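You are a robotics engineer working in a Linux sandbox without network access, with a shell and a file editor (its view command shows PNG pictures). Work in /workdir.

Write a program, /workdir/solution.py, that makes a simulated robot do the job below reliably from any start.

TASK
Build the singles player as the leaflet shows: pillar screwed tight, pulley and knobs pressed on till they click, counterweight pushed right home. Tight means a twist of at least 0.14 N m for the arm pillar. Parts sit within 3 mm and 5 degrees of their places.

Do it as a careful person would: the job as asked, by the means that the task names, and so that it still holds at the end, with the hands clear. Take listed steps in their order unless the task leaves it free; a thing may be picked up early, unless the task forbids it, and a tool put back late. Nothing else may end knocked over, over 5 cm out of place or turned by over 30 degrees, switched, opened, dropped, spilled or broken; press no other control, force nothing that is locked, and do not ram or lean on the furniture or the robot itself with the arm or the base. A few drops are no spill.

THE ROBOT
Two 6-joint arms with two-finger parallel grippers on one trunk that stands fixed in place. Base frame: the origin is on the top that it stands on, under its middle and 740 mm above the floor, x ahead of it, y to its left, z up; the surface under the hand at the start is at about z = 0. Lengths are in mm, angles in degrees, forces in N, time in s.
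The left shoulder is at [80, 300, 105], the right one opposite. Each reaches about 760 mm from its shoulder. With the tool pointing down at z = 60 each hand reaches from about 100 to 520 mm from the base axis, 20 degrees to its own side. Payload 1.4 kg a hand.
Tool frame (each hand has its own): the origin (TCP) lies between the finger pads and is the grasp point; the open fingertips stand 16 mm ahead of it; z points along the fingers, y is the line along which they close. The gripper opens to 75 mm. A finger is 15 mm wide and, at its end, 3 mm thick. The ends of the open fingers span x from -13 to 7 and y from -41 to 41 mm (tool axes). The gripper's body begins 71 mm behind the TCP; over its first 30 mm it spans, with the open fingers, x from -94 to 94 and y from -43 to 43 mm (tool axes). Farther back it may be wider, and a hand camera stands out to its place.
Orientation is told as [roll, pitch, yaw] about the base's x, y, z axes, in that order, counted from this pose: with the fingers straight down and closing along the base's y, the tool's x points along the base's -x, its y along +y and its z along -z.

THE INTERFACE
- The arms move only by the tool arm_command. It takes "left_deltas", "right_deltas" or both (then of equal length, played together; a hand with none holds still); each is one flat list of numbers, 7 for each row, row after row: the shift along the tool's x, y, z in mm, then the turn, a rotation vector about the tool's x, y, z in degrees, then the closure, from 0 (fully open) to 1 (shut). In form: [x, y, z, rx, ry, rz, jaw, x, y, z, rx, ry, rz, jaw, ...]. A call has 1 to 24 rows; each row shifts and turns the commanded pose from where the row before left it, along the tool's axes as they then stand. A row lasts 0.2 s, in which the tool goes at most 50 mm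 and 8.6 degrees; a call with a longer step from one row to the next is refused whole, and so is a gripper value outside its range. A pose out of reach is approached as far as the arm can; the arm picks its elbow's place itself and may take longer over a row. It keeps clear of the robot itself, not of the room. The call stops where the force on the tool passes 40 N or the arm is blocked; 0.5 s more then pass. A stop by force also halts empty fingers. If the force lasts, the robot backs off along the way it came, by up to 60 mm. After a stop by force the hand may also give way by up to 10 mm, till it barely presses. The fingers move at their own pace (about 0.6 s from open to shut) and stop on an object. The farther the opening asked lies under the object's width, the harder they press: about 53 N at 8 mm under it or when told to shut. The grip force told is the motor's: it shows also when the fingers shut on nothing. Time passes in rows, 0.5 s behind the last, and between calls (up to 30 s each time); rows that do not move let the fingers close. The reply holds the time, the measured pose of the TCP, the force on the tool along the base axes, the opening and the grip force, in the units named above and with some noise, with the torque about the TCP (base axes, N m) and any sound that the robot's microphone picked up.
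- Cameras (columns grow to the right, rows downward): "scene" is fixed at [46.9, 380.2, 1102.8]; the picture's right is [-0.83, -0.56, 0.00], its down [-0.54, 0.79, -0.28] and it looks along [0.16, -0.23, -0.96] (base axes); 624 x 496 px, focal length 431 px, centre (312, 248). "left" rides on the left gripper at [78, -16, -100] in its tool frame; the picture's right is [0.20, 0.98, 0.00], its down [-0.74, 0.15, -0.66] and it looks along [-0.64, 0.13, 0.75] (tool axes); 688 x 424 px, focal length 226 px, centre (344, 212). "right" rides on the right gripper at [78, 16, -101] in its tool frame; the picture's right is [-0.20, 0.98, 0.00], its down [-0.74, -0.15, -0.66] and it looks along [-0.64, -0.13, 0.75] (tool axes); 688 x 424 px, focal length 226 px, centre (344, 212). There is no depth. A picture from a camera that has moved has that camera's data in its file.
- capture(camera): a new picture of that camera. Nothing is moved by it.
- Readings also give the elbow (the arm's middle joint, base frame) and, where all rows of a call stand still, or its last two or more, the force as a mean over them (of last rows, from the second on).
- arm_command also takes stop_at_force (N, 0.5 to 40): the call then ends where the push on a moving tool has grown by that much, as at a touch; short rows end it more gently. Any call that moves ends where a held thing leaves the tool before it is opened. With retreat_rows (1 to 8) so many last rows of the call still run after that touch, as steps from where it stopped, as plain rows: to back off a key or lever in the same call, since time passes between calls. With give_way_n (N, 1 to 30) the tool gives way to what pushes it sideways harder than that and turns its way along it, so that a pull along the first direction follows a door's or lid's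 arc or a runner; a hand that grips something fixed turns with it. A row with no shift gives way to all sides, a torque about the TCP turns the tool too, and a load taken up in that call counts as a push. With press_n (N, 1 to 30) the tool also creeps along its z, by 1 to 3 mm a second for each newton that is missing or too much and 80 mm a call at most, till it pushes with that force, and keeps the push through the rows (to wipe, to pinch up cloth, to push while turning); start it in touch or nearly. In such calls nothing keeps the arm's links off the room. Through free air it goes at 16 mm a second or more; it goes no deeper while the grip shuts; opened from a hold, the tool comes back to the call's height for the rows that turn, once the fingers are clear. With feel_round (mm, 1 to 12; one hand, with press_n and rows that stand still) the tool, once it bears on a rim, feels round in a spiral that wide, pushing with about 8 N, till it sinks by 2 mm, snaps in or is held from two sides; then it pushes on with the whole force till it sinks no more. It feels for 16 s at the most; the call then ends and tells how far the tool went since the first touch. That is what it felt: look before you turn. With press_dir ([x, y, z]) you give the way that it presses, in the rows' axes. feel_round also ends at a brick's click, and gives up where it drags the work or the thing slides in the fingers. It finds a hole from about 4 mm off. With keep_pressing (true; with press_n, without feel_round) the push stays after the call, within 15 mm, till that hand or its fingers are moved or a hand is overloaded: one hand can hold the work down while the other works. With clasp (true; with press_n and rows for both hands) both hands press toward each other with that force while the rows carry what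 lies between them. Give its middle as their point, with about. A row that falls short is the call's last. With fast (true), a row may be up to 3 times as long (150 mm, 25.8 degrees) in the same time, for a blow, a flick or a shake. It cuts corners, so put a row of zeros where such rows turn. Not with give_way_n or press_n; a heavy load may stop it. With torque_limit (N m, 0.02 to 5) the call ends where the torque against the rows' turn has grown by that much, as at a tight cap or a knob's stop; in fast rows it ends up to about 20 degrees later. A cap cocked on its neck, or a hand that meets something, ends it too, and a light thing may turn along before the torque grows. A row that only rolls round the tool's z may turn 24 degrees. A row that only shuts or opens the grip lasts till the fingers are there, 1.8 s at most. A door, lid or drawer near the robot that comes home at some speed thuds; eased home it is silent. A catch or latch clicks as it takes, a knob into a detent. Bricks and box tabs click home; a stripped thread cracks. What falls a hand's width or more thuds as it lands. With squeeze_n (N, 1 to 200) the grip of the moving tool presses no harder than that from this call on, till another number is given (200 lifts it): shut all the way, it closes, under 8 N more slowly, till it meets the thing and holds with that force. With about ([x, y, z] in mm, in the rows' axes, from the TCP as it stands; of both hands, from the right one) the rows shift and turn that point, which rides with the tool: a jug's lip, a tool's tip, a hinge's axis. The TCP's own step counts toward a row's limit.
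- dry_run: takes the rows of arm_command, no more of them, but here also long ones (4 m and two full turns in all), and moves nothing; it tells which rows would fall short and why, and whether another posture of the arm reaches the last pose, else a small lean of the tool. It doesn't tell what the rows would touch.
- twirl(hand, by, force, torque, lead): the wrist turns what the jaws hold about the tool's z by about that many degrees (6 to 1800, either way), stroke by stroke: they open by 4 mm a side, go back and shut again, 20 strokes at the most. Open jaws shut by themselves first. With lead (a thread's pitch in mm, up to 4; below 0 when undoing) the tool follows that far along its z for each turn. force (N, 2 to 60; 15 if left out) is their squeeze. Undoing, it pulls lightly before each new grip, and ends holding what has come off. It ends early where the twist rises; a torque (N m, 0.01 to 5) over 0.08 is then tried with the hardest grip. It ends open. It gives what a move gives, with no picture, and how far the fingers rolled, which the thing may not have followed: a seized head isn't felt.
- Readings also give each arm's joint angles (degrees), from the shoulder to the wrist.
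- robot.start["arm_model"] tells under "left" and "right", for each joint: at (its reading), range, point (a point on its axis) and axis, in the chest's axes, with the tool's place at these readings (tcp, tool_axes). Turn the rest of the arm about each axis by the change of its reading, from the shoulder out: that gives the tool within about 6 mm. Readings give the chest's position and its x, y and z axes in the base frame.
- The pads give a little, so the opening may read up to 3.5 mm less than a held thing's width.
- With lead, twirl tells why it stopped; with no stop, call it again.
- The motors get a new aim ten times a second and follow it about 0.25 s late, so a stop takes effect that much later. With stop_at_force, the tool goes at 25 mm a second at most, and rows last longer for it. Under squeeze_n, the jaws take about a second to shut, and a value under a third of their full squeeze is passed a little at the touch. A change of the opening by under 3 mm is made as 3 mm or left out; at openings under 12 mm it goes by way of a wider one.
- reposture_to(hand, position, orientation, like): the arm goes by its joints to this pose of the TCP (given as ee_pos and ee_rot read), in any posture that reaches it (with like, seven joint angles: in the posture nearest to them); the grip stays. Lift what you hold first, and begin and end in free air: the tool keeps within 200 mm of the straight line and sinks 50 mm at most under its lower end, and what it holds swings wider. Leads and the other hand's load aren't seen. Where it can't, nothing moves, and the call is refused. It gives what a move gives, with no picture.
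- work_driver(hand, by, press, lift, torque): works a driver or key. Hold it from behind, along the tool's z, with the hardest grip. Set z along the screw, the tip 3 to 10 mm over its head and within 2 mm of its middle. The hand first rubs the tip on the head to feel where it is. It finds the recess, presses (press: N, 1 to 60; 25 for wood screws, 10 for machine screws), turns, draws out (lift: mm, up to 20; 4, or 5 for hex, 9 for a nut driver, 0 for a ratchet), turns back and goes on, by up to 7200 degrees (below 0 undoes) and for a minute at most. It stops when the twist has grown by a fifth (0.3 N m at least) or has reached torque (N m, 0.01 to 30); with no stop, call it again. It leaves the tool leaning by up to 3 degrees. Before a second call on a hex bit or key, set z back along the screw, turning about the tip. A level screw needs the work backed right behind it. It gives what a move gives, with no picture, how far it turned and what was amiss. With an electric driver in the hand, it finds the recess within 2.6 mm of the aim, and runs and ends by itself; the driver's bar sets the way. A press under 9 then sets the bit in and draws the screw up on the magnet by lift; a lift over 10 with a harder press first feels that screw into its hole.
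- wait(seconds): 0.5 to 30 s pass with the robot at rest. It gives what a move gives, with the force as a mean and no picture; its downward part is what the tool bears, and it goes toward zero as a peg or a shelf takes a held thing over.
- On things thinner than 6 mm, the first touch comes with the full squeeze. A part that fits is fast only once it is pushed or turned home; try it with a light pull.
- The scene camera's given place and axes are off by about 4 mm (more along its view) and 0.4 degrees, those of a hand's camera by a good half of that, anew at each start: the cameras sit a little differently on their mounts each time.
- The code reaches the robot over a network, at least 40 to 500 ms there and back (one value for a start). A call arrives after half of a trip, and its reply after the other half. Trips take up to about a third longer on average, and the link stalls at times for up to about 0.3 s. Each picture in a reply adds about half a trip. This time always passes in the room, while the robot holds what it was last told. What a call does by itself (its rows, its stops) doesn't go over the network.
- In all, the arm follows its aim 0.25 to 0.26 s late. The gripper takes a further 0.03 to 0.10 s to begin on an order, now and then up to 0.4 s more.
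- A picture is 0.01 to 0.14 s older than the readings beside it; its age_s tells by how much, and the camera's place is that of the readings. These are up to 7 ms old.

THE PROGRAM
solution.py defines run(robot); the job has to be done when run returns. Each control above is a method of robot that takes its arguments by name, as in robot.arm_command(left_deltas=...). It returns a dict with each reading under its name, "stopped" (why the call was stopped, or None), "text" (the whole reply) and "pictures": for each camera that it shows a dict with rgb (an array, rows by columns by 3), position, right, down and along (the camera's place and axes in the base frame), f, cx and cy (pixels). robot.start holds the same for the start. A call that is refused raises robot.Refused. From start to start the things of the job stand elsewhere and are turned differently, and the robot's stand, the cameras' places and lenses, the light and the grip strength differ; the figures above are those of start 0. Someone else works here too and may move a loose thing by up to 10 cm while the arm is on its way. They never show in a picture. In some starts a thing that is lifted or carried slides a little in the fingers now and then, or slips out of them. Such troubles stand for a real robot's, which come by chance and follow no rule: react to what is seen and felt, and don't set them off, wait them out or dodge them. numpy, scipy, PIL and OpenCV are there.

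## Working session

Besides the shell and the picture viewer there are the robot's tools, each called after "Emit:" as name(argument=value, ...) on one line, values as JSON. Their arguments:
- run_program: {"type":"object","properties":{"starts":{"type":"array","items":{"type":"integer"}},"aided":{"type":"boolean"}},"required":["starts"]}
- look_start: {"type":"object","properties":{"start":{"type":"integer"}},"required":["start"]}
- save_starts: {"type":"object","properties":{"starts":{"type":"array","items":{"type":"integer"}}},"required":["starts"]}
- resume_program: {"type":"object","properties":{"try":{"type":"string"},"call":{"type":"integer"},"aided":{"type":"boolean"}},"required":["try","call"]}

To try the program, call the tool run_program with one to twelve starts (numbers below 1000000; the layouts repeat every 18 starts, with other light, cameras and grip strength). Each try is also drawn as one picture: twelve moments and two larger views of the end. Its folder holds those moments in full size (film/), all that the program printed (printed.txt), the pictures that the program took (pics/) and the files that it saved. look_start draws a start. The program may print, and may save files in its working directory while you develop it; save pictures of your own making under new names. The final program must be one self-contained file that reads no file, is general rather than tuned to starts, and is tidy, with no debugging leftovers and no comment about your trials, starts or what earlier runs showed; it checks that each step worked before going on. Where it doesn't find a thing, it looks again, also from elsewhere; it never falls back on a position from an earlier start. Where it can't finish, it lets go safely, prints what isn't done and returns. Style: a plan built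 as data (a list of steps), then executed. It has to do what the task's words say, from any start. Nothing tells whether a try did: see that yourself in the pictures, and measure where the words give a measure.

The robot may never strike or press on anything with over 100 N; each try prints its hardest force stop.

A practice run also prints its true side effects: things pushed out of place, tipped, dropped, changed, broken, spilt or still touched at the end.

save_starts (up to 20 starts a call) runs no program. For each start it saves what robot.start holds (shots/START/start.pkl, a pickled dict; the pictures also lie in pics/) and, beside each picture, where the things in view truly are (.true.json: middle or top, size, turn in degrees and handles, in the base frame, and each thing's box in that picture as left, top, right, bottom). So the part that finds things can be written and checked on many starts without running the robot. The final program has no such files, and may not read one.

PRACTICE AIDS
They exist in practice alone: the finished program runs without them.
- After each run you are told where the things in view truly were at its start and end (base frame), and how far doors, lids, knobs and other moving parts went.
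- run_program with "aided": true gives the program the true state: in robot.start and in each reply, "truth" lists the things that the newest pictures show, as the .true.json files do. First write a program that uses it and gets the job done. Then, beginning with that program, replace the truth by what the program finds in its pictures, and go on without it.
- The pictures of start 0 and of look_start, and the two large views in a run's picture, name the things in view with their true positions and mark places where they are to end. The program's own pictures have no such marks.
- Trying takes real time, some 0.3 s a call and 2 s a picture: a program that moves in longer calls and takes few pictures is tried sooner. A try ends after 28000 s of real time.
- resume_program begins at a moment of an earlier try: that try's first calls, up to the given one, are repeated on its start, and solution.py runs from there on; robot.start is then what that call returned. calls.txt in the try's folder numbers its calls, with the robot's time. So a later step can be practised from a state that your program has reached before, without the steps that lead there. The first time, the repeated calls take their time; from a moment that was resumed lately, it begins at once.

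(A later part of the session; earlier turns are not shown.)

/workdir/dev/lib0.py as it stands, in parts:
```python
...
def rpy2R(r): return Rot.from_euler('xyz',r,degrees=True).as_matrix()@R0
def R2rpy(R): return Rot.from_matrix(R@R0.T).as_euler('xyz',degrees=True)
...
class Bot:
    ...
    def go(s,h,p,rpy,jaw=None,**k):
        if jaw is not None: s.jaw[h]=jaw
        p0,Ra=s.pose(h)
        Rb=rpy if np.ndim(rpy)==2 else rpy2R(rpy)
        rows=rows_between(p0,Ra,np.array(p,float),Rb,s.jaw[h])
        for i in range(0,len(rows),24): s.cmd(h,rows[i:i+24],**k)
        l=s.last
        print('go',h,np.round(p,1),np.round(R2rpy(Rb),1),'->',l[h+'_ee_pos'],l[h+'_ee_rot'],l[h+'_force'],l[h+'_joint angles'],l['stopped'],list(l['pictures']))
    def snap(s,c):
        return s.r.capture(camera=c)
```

View /workdir/dev/v.png

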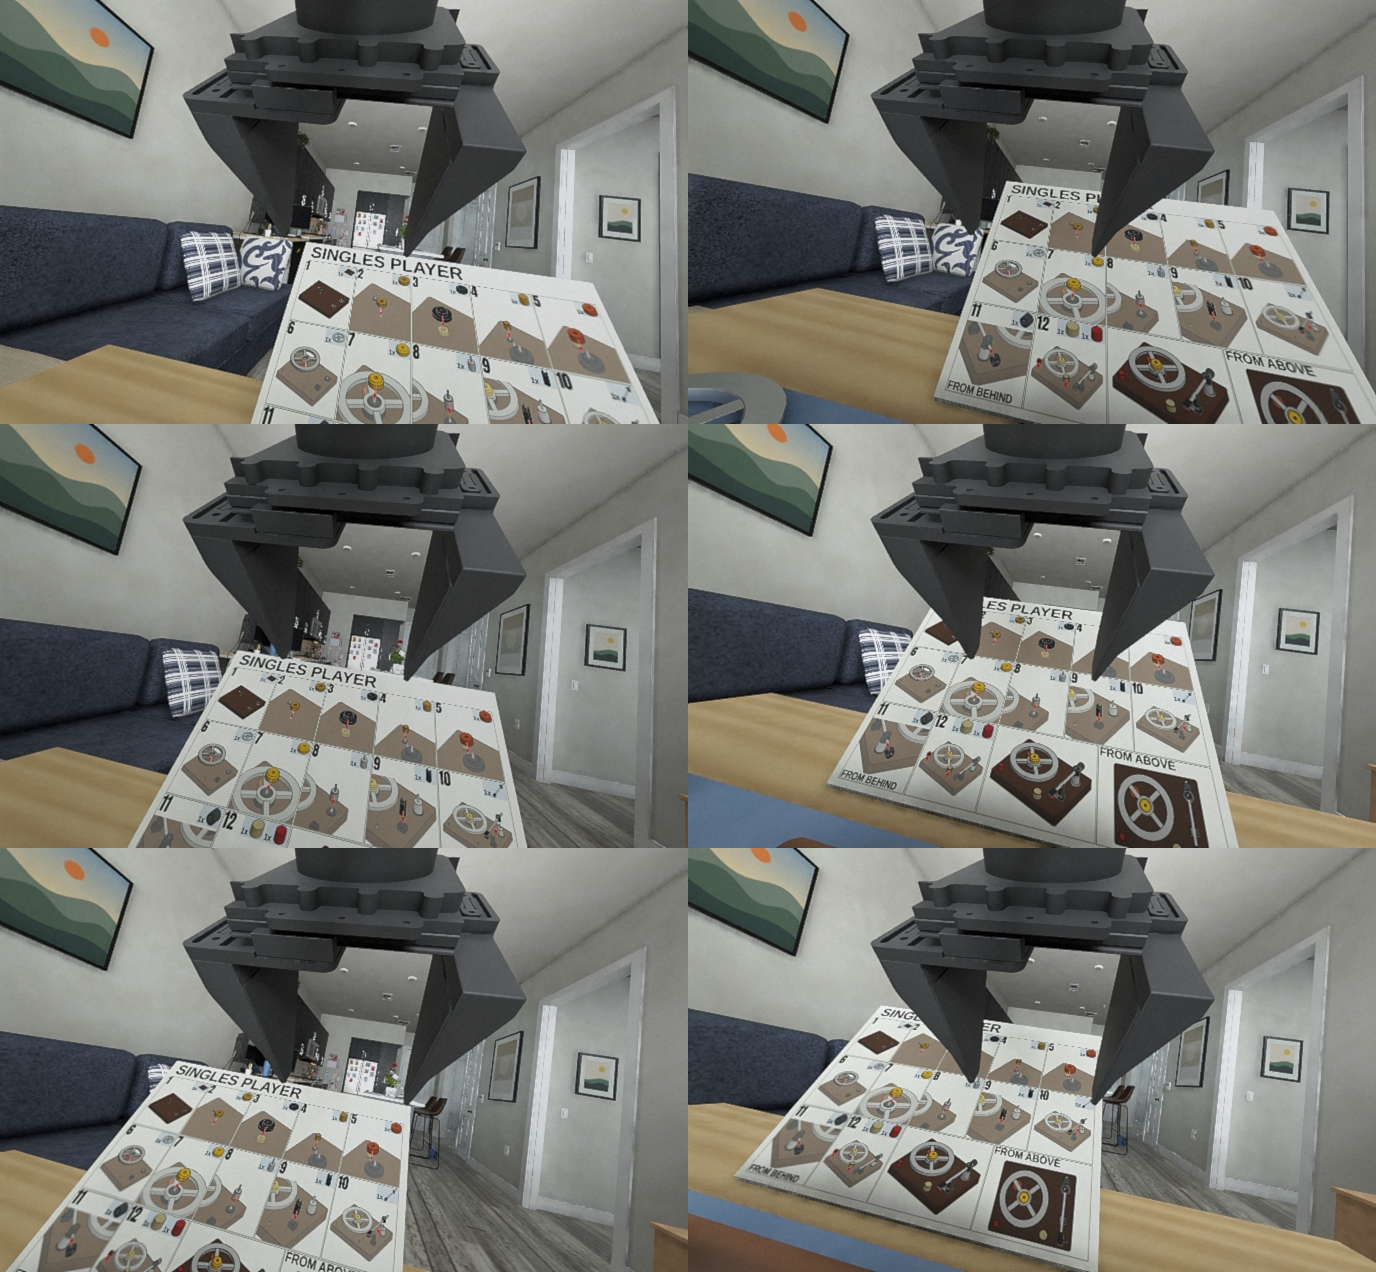

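View /workdir/runs/003_start0/film.png

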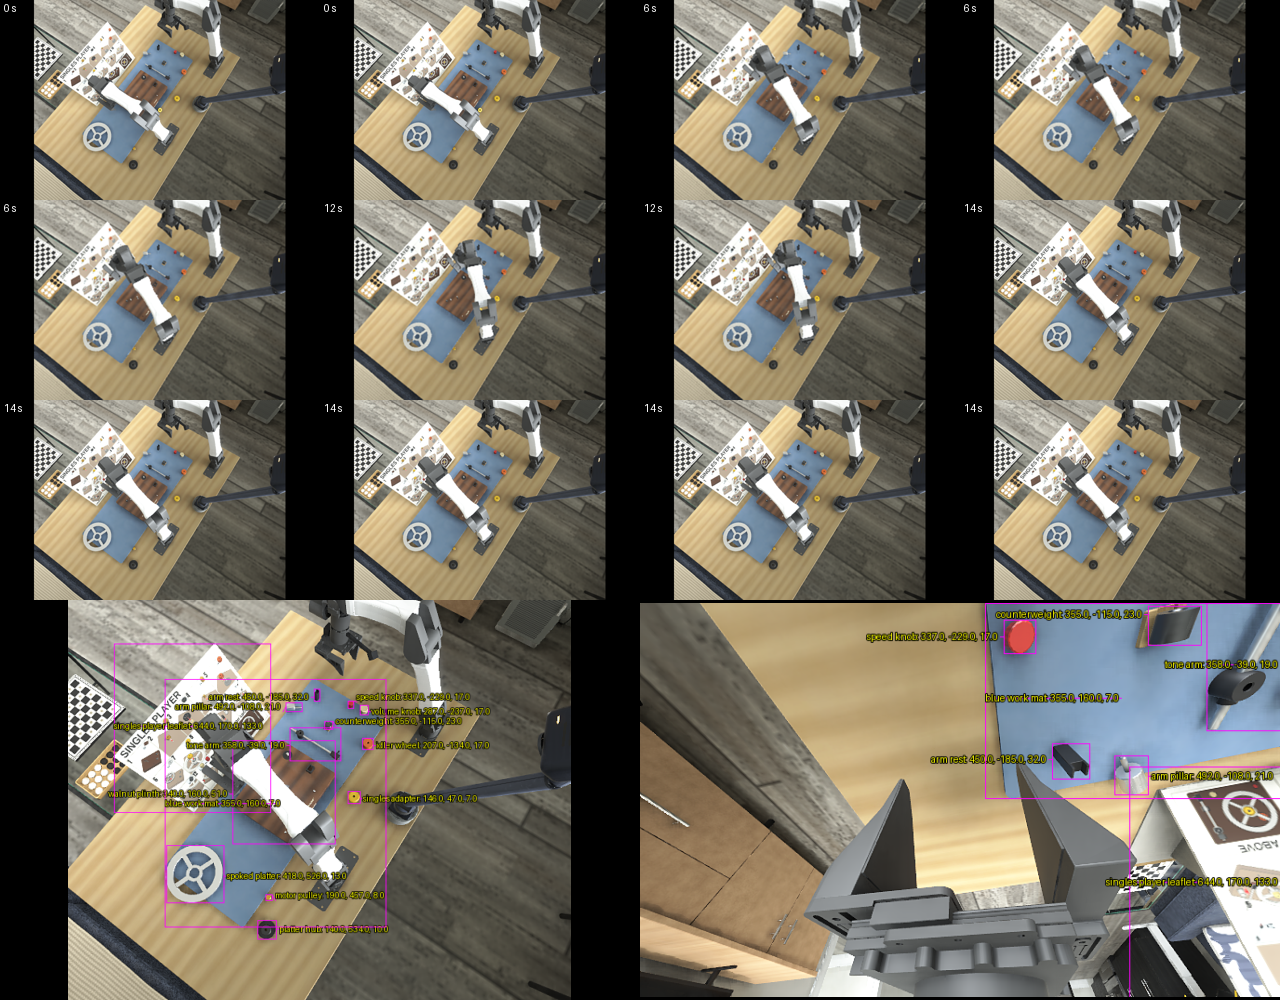

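```bash
cd /workdir; cat dev/lib0.py > solution.py; cat >> solution.py <<'E'
def run(robot):
    b=Bot(robot)
    o=np.array([548,0,0.]);u=np.array([0.454,0,0.891]);n=np.array([-0.891,0,0.454])
    b.go('left',[420,290,200],[0,-40,0])
    for s,ys in ((290,(330,240,160,80,10)),(215,(10,80,160,240,330)),(135,(330,240,160,80,10))):
        for y in ys:
            p=o+s*u+n*32;p[1]=y
            b.go('left',p,[0,-55,0])
            r=b.snap('left')
    b.go('left',[420,290,200],[0,-40,0])
E
```

```text
(no output)
```

Emit:
run_program(starts=[0])

```text
start 0: the program ran to its end; ended at 26 s after 32 calls; force stops 0; side effects: none; picture: runs/004_start0/film.png
truly, at the start (base frame, mm): walnut plinth middle [340.0, 160.0, 51.0], turned -90.0 degrees; brass bearing middle [196.0, 175.0, 11.0], turned 63.0 degrees; platter hub middle [140.0, 534.0, 10.0], turned -26.0 degrees; idler wheel middle [207.0, -134.0, 17.0], turned 159.0 degrees; spoked platter middle [418.0, 526.0, 13.0], turned 24.0 degrees; singles adapter middle [146.0, 47.0, 7.0], turned -59.0 degrees; arm rest middle [450.0, -185.0, 32.0], turned -90.0 degrees; tone arm middle [358.0, -39.0, 19.0], turned -90.0 degrees; counterweight middle [355.0, -115.0, 23.0], turned -90.0 degrees; motor pulley middle [190.0, 457.0, 8.0], turned -87.0 degrees; arm pillar middle [492.0, -108.0, 21.0], turned 32.0 degrees; speed knob middle [337.0, -229.0, 17.0], turned -25.0 degrees; volume knob middle [287.0, -237.0, 17.0], turned 62.0 degrees; blue work mat middle [355.0, 160.0, 7.0], turned -90.0 degrees; singles player leaflet middle [644.0, 170.0, 133.0], turned -90.0 degrees
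truly, at the end (base frame, mm): walnut plinth middle [340.0, 160.0, 51.0], turned -90.0 degrees; brass bearing middle [196.0, 175.0, 11.0], turned 63.0 degrees; platter hub middle [140.0, 534.0, 10.0], turned -26.0 degrees; idler wheel middle [207.0, -134.0, 17.0], turned 159.0 degrees; spoked platter middle [418.0, 526.0, 13.0], turned 24.0 degrees; singles adapter middle [146.0, 47.0, 7.0], turned -59.0 degrees; arm rest middle [450.0, -185.0, 32.0], turned -90.0 degrees; tone arm middle [358.0, -39.0, 19.0], turned -90.0 degrees; counterweight middle [355.0, -115.0, 23.0], turned -90.0 degrees; motor pulley middle [190.0, 457.0, 8.0], turned -87.0 degrees; arm pillar middle [492.0, -108.0, 21.0], turned 32.0 degrees; speed knob middle [337.0, -229.0, 17.0], turned -25.0 degrees; volume knob middle [287.0, -237.0, 17.0], turned 62.0 degrees; blue work mat middle [355.0, 160.0, 7.0], turned -90.0 degrees; singles player leaflet middle [644.0, 170.0, 133.0], turned -90.0 degrees
.4, -54.8, 0.8] [-5.3, -1.3, -2.2] [-3.2, 45.9, 0.0, 19.2, 60.1, 87.7, -1.4] None []
go left [651.1 240.  272.9] [  0. -55.   0.] -> [641.9, 310.3, 273.4] [0.2, -55.7, -0.1] [-2.0, 0.0, 1.5] [-1.2, 48.2, 0.0, 15.0, 61.2, 89.1, -0.8] stopped in row 2 (left hand): the arm was blocked; the commanded pose is now the measured one []
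go left [651.1 160.  272.9] [  0. -55.   0.] -> [644.1, 283.3, 256.3] [0.1, -53.5, -0.4] [-3.1, 0.7, 0.3] [1.9, 49.5, 0.0, 15.4, 61.5, 91.3, 0.9] None []
go left [651.1  80.  272.9] [  0. -55.   0.] -> [641.7, 262.7, 251.9] [0.0, -52.6, -0.4] [-4.4, 1.0, 0.5] [4.4, 49.7, 0.0, 15.7, 62.1, 93.2, 2.4] None []
go left [651.1  10.  272.9] [  0. -55.   0.] -> [642.7, 252.8, 225.4] [0.5, -49.2, -0.6] [1.9, -0.3, -2.8] [5.6, 52.9, 0.0, 13.9, 64.1, 94.2, 3.3] None []
go left [617.1  10.  206.1] [  0. -55.   0.] -> [618.4, 70.8, 220.0] [1.0, -54.9, -1.1] [1.7, -0.6, 0.4] [27.2, 53.5, 0.0, 17.9, 57.0, 112.0, 15.8] None []
go left [617.1  80.  206.1] [  0. -55.   0.] -> [620.7, 75.5, 216.3] [-1.9, -57.4, 1.6] [-3.8, 1.6, -2.4] [26.6, 43.1, 0.0, 40.2, 42.1, 111.6, 15.9] None []
go left [617.1 160.  206.1] [  0. -55.   0.] -> [615.4, 161.6, 191.7] [0.9, -52.6, 0.3] [5.1, -1.9, 2.2] [17.5, 33.8, 0.0, 58.5, 36.6, 104.9, 11.0] None []
go left [617.1 240.  206.1] [  0. -55.   0.] -> [619.8, 241.4, 212.9] [-1.1, -55.8, 0.9] [9.6, -1.9, 4.3] [7.3, 27.3, 0.0, 66.2, 30.8, 95.7, 4.6] None []
go left [617.1 330.  206.1] [  0. -55.   0.] -> [617.5, 330.7, 208.1] [0.0, -55.3, 0.0] [6.9, -0.1, 1.8] [-3.9, 26.4, 0.0, 68.4, 30.0, 86.7, -2.3] None []
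go left [580.8 330.  134.8] [  0. -55.   0.] -> [582.9, 328.4, 135.5] [0.1, -55.0, -0.2] [7.7, 1.3, 1.0] [-4.0, 18.6, 0.0, 95.6, 10.8, 86.6, -2.4] None []
go left [580.8 240.  134.8] [  0. -55.   0.] -> [576.6, 241.7, 133.8] [0.8, -55.0, -1.7] [-1.9, 0.7, -1.1] [8.0, 18.0, 0.0, 96.9, 10.3, 95.9, 3.6] None []
go left [580.8 160.  134.8] [  0. -55.   0.] -> [581.1, 161.3, 141.8] [-0.9, -56.1, 0.5] [-8.3, 4.3, -3.0] [18.6, 22.3, 0.0, 89.6, 13.5, 104.9, 10.9] None []
go left [580.8  80.  134.8] [  0. -55.   0.] -> [582.0, 80.8, 134.8] [0.3, -54.7, 0.1] [-9.5, 6.1, -3.5] [28.2, 31.5, 0.0, 76.2, 21.3, 113.1, 17.3] None []
go left [580.8  10.  134.8] [  0. -55.   0.] -> [582.4, 10.1, 136.6] [-0.3, -55.1, 0.2] [-7.6, 6.1, -3.4] [35.2, 41.4, 0.0, 59.5, 29.6, 118.1, 22.1] None []
go left [420 290 200] [  0. -40.   0.] -> [423.4, 286.0, 198.3] [0.3, -40.3, 0.8] [0.4, 0.2, -0.2] [3.2, -5.8, 0.0, 100.0, 45.6, 92.9, 3.1] None []
```

```bash
cd /workdir; cat > dev/rect.py <<'E'
import numpy as np,cv2,json,glob
fs=sorted(glob.glob('runs/004_start0/pics/*left.png'))[1:]
o=np.array([548,0,0.]);u=np.array([0.454,0,0.891])
def rect(f,y0,y1,s0,s1,k):
    c=json.load(open(f[:-3]+'json'));im=cv2.imread(f)
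    Y,S=np.meshgrid(np.arange(y0,y1,-1/k),np.arange(s1,s0,-1/k))
    P=o+S[...,None]*u+Y[...,None]*np.array([0,1,0])-np.array(c['position'])
    z=P@np.array(c['along'])
    return cv2.remap(im,(c['cx']+c['f']*(P@np.array(c['right']))/z).astype('f4'),(c['cy']+c['f']*(P@np.array(c['down']))/z).astype('f4'),cv2.INTER_CUBIC)
print(len(fs))
cv2.imwrite('dev/v.png',np.vstack([np.hstack([rect(fs[8],400,170,110,290,4),rect(fs[6],190,-40,110,290,4)]),np.hstack([rect(fs[11],400,170,10,180,4),rect(fs[13],190,-40,10,180,4)])]))
E
python3 dev/rect.py
```

```text
15
```

View /workdir/dev/v.png

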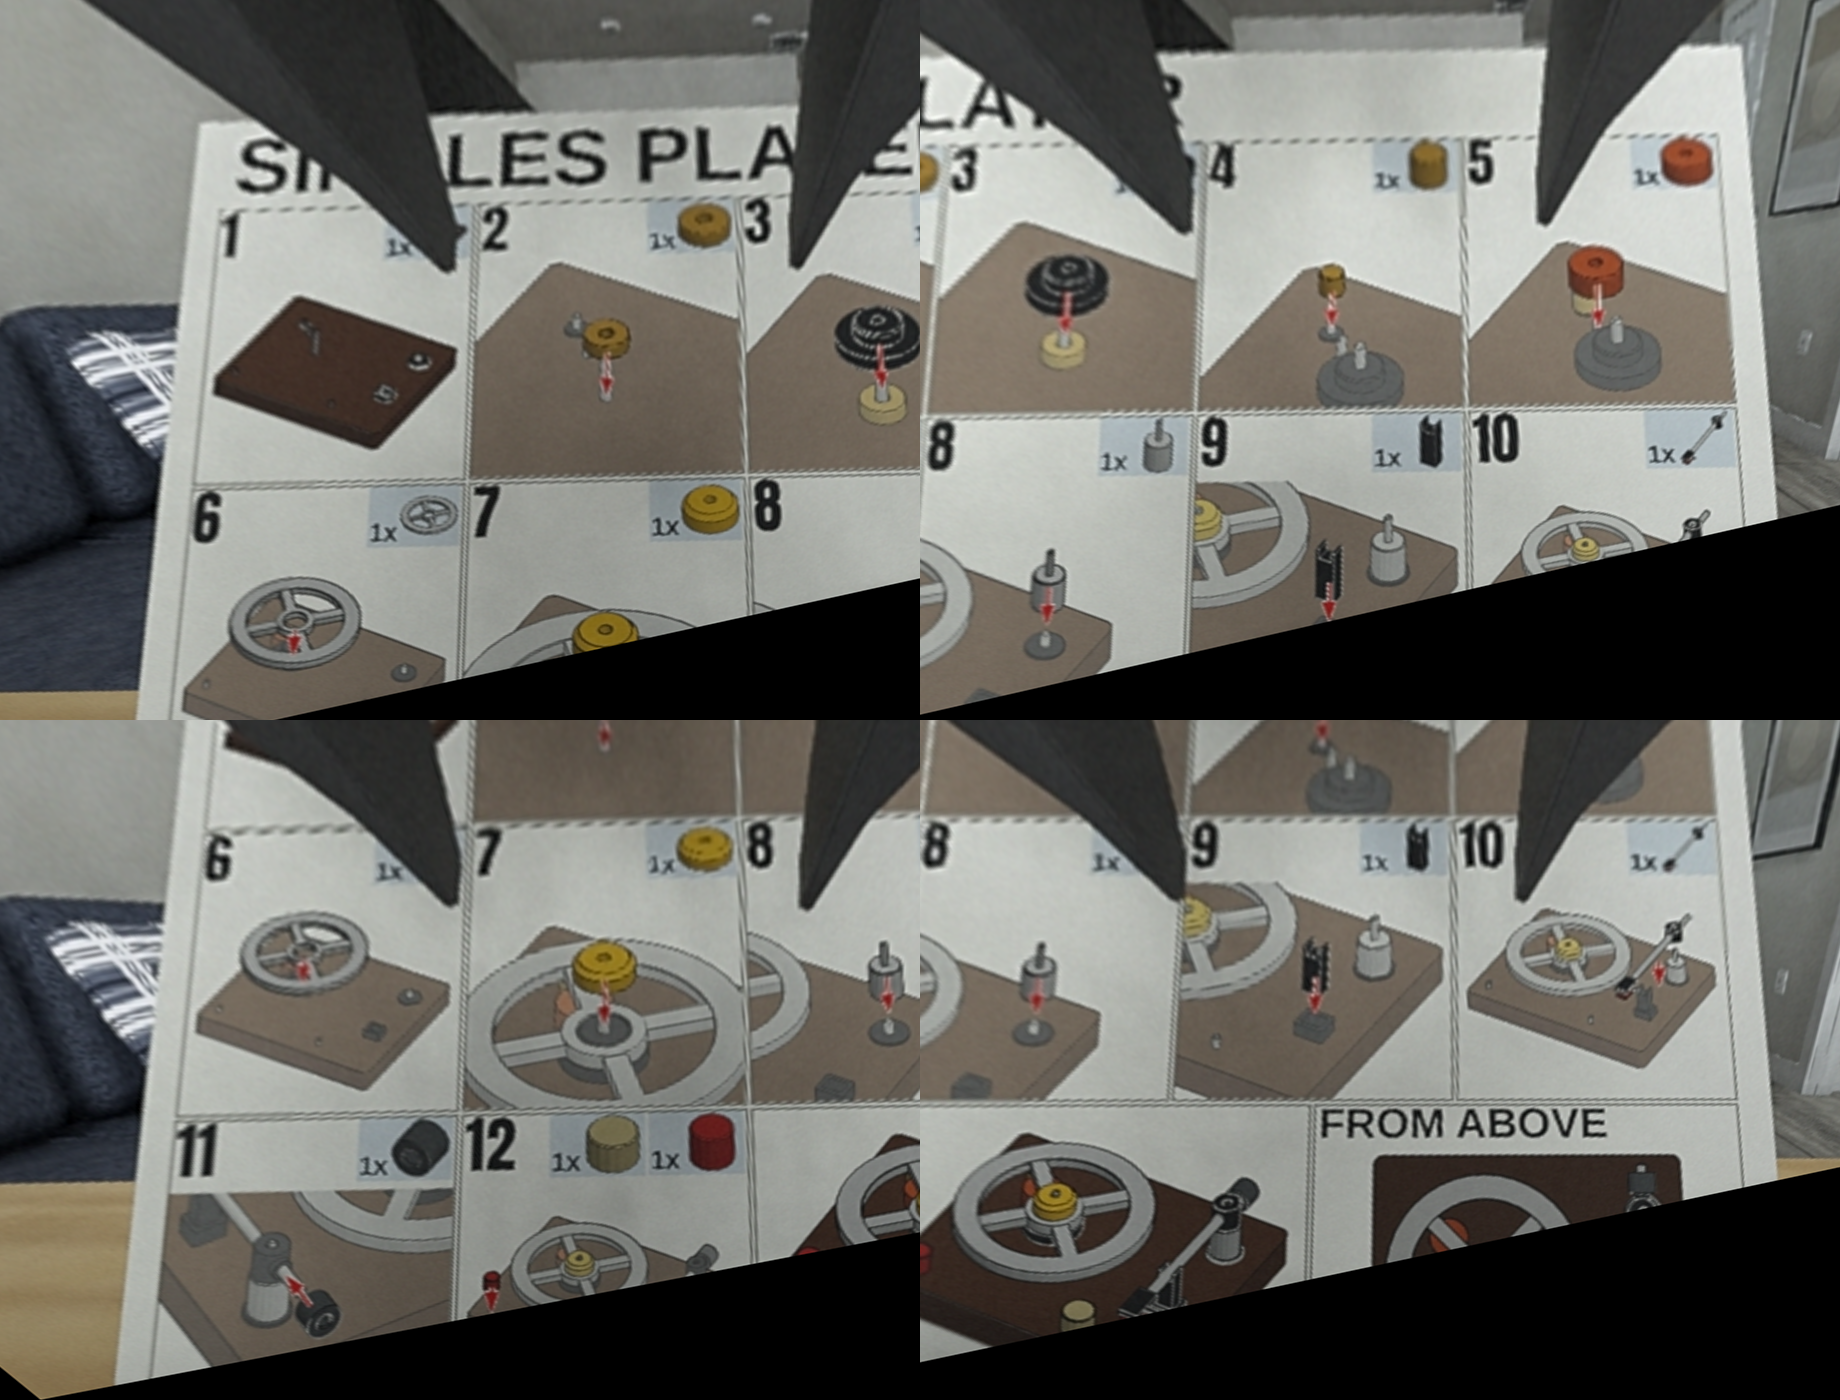

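```bash
cd /workdir; cat >> dev/rect.py <<'E'
fs=sorted(glob.glob('runs/003_start0/pics/*left.png'))[1:]
cv2.imwrite('dev/v.png',np.vstack([rect(fs[3],400,-50,-10,130,4),rect(fs[5],400,-50,-10,130,4)]))
E
python3 dev/rect.py
```

```text
15
```

View /workdir/dev/v.png

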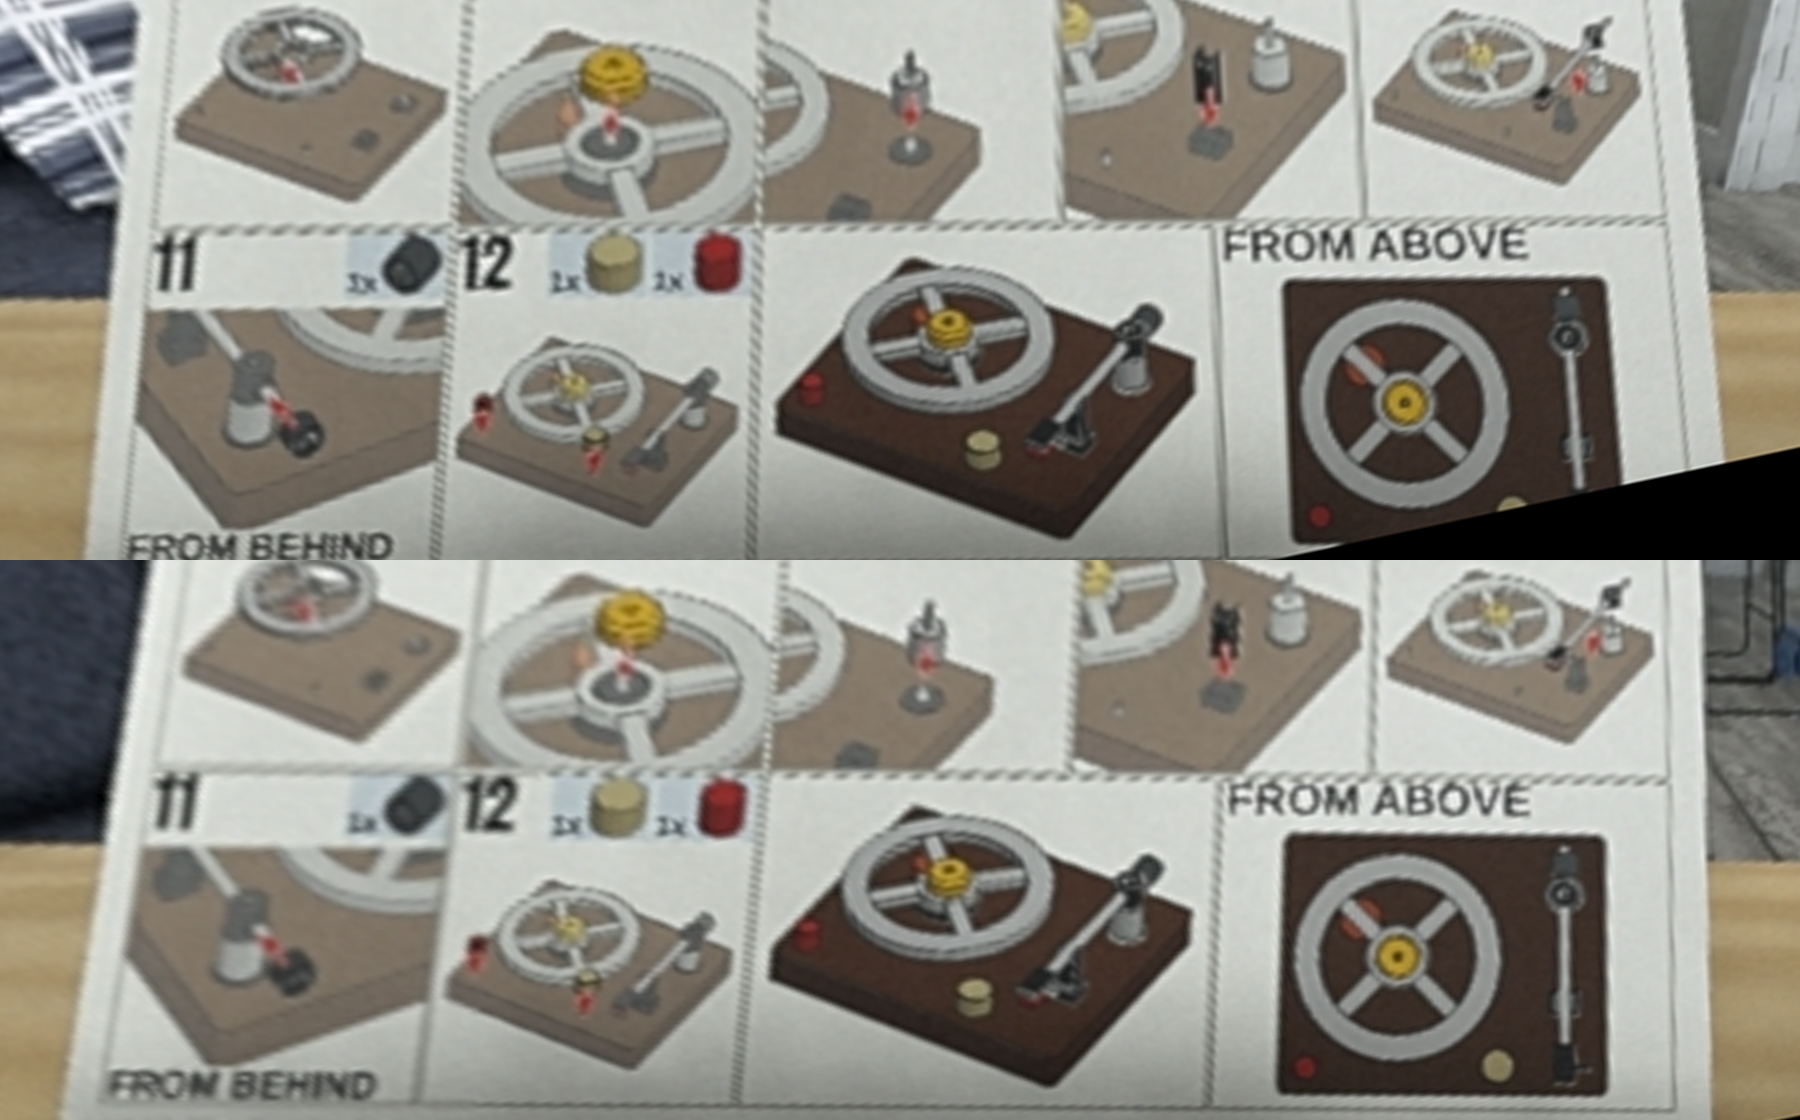

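View /workdir/dev/scenes1.png

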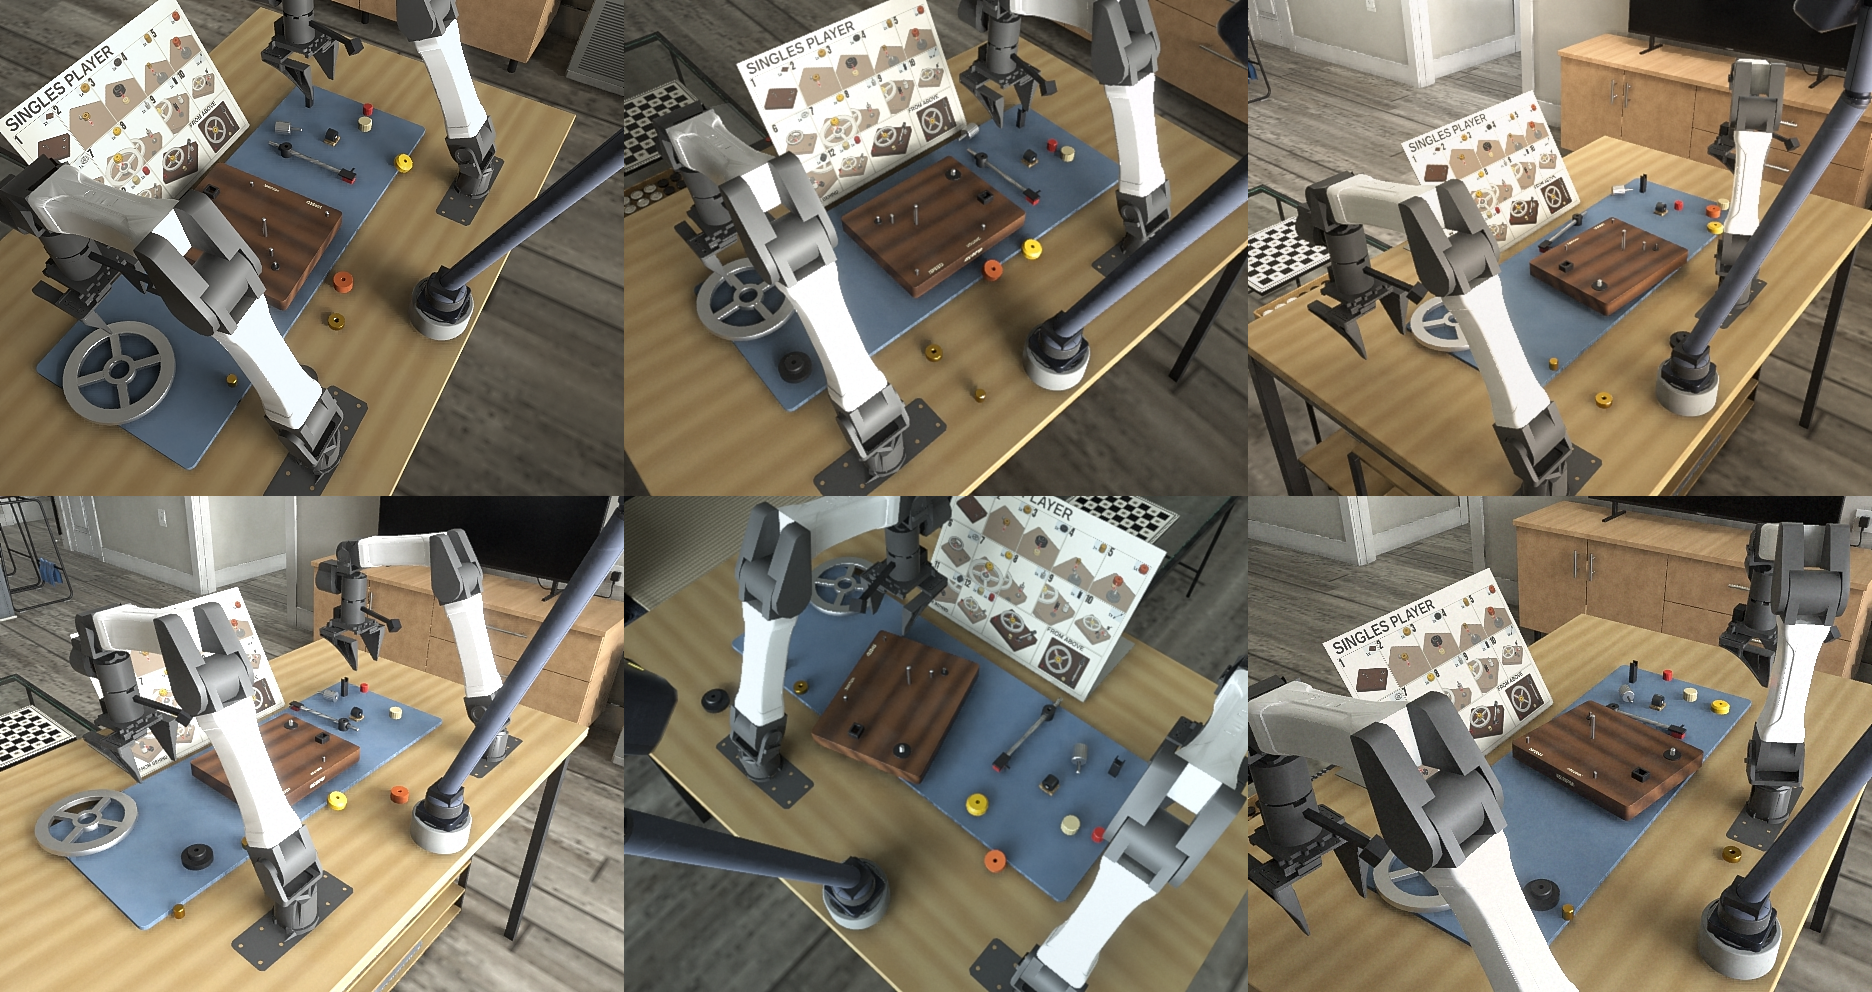

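View /workdir/dev/scenes2.png

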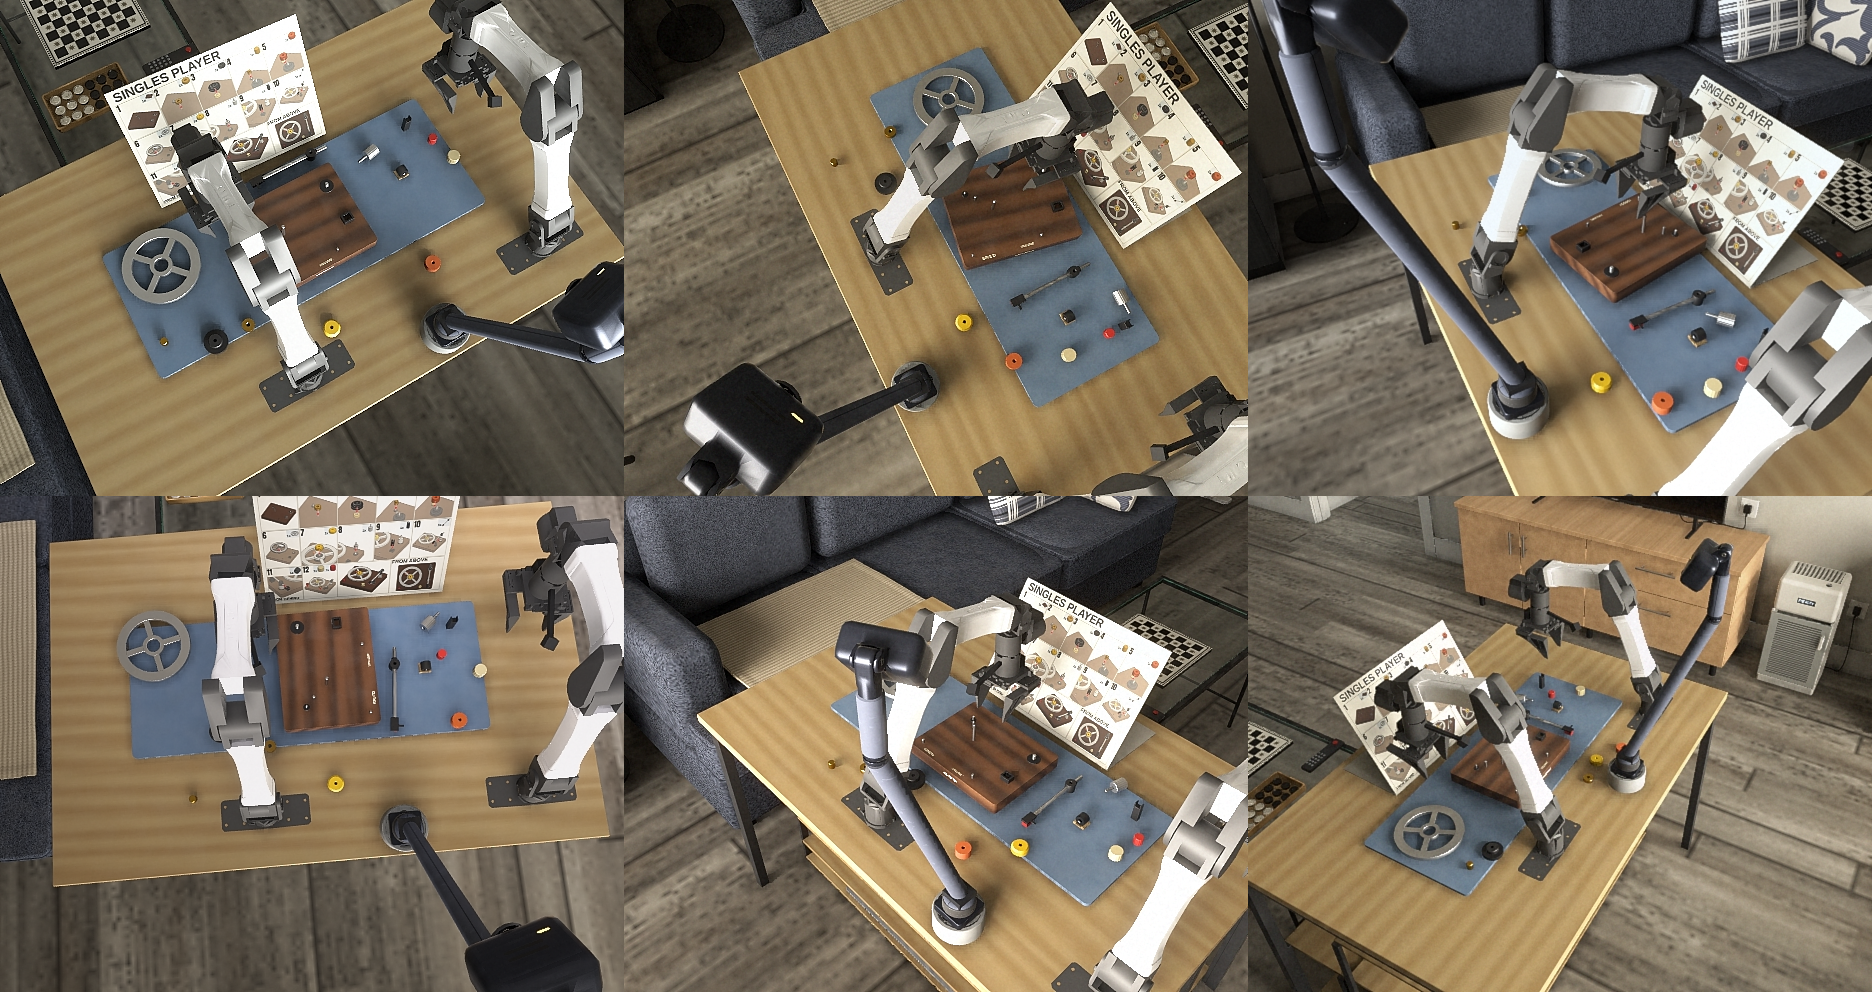

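```bash
cd /workdir; cat > dev/kin.py <<'E'
import numpy as np,pickle,re
from scipy.spatial.transform import Rotation as Rot
def rot(a,deg): return Rot.from_rotvec(np.asarray(a)/np.linalg.norm(a)*deg,degrees=True).as_matrix()
IDX=[0,1,3,4,5,6]
def fk(m,q7):
    R=np.eye(3);t=np.zeros(3)
    for i in IDX:
        Ri=rot(m['axis'][i],q7[i]-m['at'][i]);p=np.array(m['point'][i])
        t=t+R@(p-Ri@p);R=R@Ri
    return R@np.array(m['tcp'])+t+[0,0,105],R@np.array(m['tool_axes']).T
if __name__=='__main__':
    from lib0 import *
    for s in (0,2,14):
      d=pickle.load(open(f'shots/{s}/start.pkl','rb'))
      for h in('left','right'):
        m=d['arm_model'][h]
        # zero pose
        q=[0,0,0,90,90,90,0]
        R=np.eye(3);t=np.zeros(3)
        print(s,h)
        for i in IDX:
            print('  ',i,np.round(R@m['point'][i]+t,2),np.round(R@m['axis'][i],4))
            Ri=rot(m['axis'][i],q[i]-m['at'][i]);p=np.array(m['point'][i]);t=t+R@(p-Ri@p);R=R@Ri
        print(np.round(fk(m,q)[0],2),np.round(fk(m,q)[1],4).tolist())
    m=pickle.load(open(f'shots/0/start.pkl','rb'))['arm_model']['left']
    for l in open('runs/004_start0/printed.txt'):
        g=re.findall(r'\[([^\]]*)\]',l.split('->')[1]) if '->' in l else None
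        if g:
            p,r,f,q=[np.array(eval(x)) for x in g[:4]]
            P,R=fk(m,q);print(np.round(P-p,1),np.round(R2rpy(R)-r,1))
    for s in range(0,18,3):
        d=pickle.load(open(f'shots/{s}/start.pkl','rb'))
        for h in('left','right'):
            c=d['pictures'][h];R=rpy2R(d[h+'_ee_rot']);p=np.array(d[h+'_ee_pos'])
            print(s,h,np.round(R.T@(c['position']-p),1),np.round(R.T@c['right'],3),np.round(R.T@c['along'],3),c['f'],c['cx'],c['cy'],c['rgb'].shape)
E
cd dev; sed -i "s#'shots/#'/workdir/shots/#g; s#'runs/#'/workdir/runs/#g" kin.py; python3 kin.py
```

```text
0 left
   0 [ 60.  300.  -40.9] [ 0.  0. -1.]
   1 [ 80.   299.97   0.  ] [-0.  1.  0.]
   3 [ 79.98 299.96 264.06] [-0.  1. -0.]
   4 [324.99 299.95 324.  ] [-0.  1.  0.]
   5 [364.51 299.99 249.99] [ 1.  0. -0.]
   6 [324.96 299.96 214.7 ] [1.e-04 1.e-04 1.e+00]
[280.94 300.04 188.76] [[-1.0, 0.0, -0.0001], [-0.0, 1.0, -0.0001], [0.0, -0.0, -1.0]]
0 right
   0 [  60.  -300.   -40.9] [0. 0. 1.]
   1 [  80.   -299.98   -0.  ] [1.e-04 1.e+00 0.e+00]
   3 [  79.97 -299.94  263.99] [ 1.e-04  1.e+00 -0.e+00]
   4 [ 324.94 -300.02  324.  ] [ 1.e-04  1.e+00 -0.e+00]
   5 [ 364.47 -300.05  250.05] [-1.e+00  1.e-04 -0.e+00]
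   6 [ 324.99 -299.99  214.74] [ 1.e-04 -0.e+00 -1.e+00]
[ 280.99 -300.05  188.7 ] [[-1.0, 0.0001, 0.0001], [0.0, 1.0, -0.0], [-0.0001, -0.0001, -1.0]]
2 left
   0 [ 60.  300.  -40.9] [ 0.  0. -1.]
   1 [ 80.   299.98  -0.  ] [1.e-04 1.e+00 0.e+00]
   3 [ 80.02 299.99 264.01] [1.e-04 1.e+00 0.e+00]
   4 [325.   299.94 324.11] [1.e-04 1.e+00 0.e+00]
   5 [364.51 299.98 250.04] [ 1.e+00 -1.e-04  0.e+00]
   6 [324.96 299.99 214.79] [-1.e-04  1.e-04  1.e+00]
[281.03 299.95 188.73] [[-1.0, 0.0001, 0.0001], [0.0001, 1.0, -0.0001], [-0.0001, 0.0, -1.0]]
2 right
   0 [  60.  -300.   -40.9] [0. 0. 1.]
   1 [  80.04 -299.96    0.  ] [-1.e-04  1.e+00  0.e+00]
   3 [  79.97 -299.94  264.06] [-1.e-04  1.e+00  0.e+00]
   4 [ 324.94 -299.96  323.98] [-1.e-04  1.e+00  0.e+00]
   5 [ 364.5  -299.93  250.03] [-1.e+00 -1.e-04  0.e+00]
   6 [ 324.99 -300.01  214.67] [ 0.e+00 -1.e-04 -1.e+00]
[ 280.97 -300.02  188.66] [[-1.0, 0.0, 0.0], [0.0, 1.0, -0.0001], [-0.0, -0.0001, -1.0]]
14 left
   0 [ 60.  300.  -40.9] [ 0.  0. -1.]
   1 [ 80.   299.96  -0.  ] [0. 1. 0.]
   3 [ 79.94 299.95 264.06] [ 0.  1. -0.]
   4 [324.94 299.93 324.07] [ 0.  1. -0.]
   5 [364.43 300.02 249.99] [ 1. -0.  0.]
   6 [324.93 300.03 214.71] [-0. -0.  1.]
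[280.99 300.03 188.74] [[-1.0, -0.0001, 0.0], [-0.0, 1.0, 0.0], [-0.0, 0.0001, -1.0]]
14 right
   0 [  60.  -300.   -40.9] [0. 0. 1.]
   1 [  80.   -299.95    0.  ] [1.e-04 1.e+00 0.e+00]
   3 [  80.02 -300.    264.01] [1.e-04 1.e+00 0.e+00]
   4 [ 324.98 -300.03  324.08] [1.e-04 1.e+00 0.e+00]
   5 [ 364.48 -300.03  250.03] [-1.e+00  1.e-04 -2.e-04]
   6 [ 325.03 -300.03  214.78] [ 2.e-04  1.e-04 -1.e+00]
[ 281.02 -299.97  188.8 ] [[-1.0, -0.0, 0.0002], [0.0, 1.0, 0.0001], [-0.0002, 0.0001, -1.0]]
[-0.2  0.4 -0.1] [-0. -0.  0.]
[0.2 0.4 0.4] [ 0.1 -0.  -0. ]
[-0.1 -0.1 -0.5] [ 0.1  0.1 -0.1]
[0.1 0.5 0.4] [-0.  -0.1  0. ]
[ 0.   0.  -0.7] [ 0.1  0.  -0.1]
[ 0.2 -0.2  0.1] [-0.1 -0.   0. ]
[-0.2 -0.1 -0.7] [ 0.   0.1 -0.1]
[ 0.1 -0.4  0.1] [-0.  0.  0.]
[-0.2 -0.3  0.4] [ 0.  -0.  -0.1]
[-0.1  0.   0.2] [ 0.  -0.1 -0. ]
[ 0.3 -0.4 -0.5] [ 0.   0.  -0.1]
[0.  0.2 0.3] [-0.1 -0.1  0. ]
[-0.1  0.2 -0.5] [-0. -0. -0.]
[-0.3  0.1 -0.7] [ 0.1  0.2 -0.1]
[-0.3 -0.1 -0.8] [ 0.2  0.1 -0.1]
[-0.5 -0.3 -0.4] [ 0.   0.1 -0. ]
[-0.2 -0.2 -0.6] [-0.   0.   0.1]
0 left [  78.8  -15.8 -100.7] [0.203 0.979 0.   ] [-0.643  0.133  0.754] 225.6 344.0 212.0 (424, 688, 3)
0 right [  77.7   16.  -100.3] [-0.201  0.98  -0.   ] [-0.643 -0.132  0.755] 225.6 344.0 212.0 (424, 688, 3)
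3 left [  77.3  -16.  -100.7] [0.203 0.979 0.001] [-0.643  0.132  0.754] 225.6 344.0 212.0 (424, 688, 3)
3 right [ 78.9  16.3 -99.8] [-0.203  0.979  0.001] [-0.643 -0.134  0.754] 225.6 344.0 212.0 (424, 688, 3)
6 left [  77.7  -15.6 -100.5] [0.202 0.979 0.   ] [-0.643  0.133  0.754] 225.6 344.0 212.0 (424, 688, 3)
6 right [  78.7   15.5 -100.3] [-0.202  0.979 -0.   ] [-0.643 -0.132  0.754] 225.6 344.0 212.0 (424, 688, 3)
9 left [  77.5  -15.8 -100.6] [0.202 0.979 0.001] [-0.642  0.131  0.755] 225.6 344.0 212.0 (424, 688, 3)
9 right [  78.6   15.7 -100.2] [-0.203  0.979  0.002] [-0.643 -0.135  0.754] 225.6 344.0 212.0 (424, 688, 3)
12 left [  78.7  -16.7 -100.6] [0.202 0.979 0.001] [-0.644  0.132  0.754] 225.6 344.0 212.0 (424, 688, 3)
12 right [  77.6   16.8 -100.4] [-0.203  0.979  0.001] [-0.644 -0.134  0.753] 225.6 344.0 212.0 (424, 688, 3)
15 left [  79.1  -15.9 -100.9] [0.203 0.979 0.   ] [-0.643  0.133  0.754] 225.6 344.0 212.0 (424, 688, 3)
15 right [  77.7   16.  -100.7] [-0.202  0.979  0.   ] [-0.644 -0.133  0.754] 225.6 344.0 212.0 (424, 688, 3)
```

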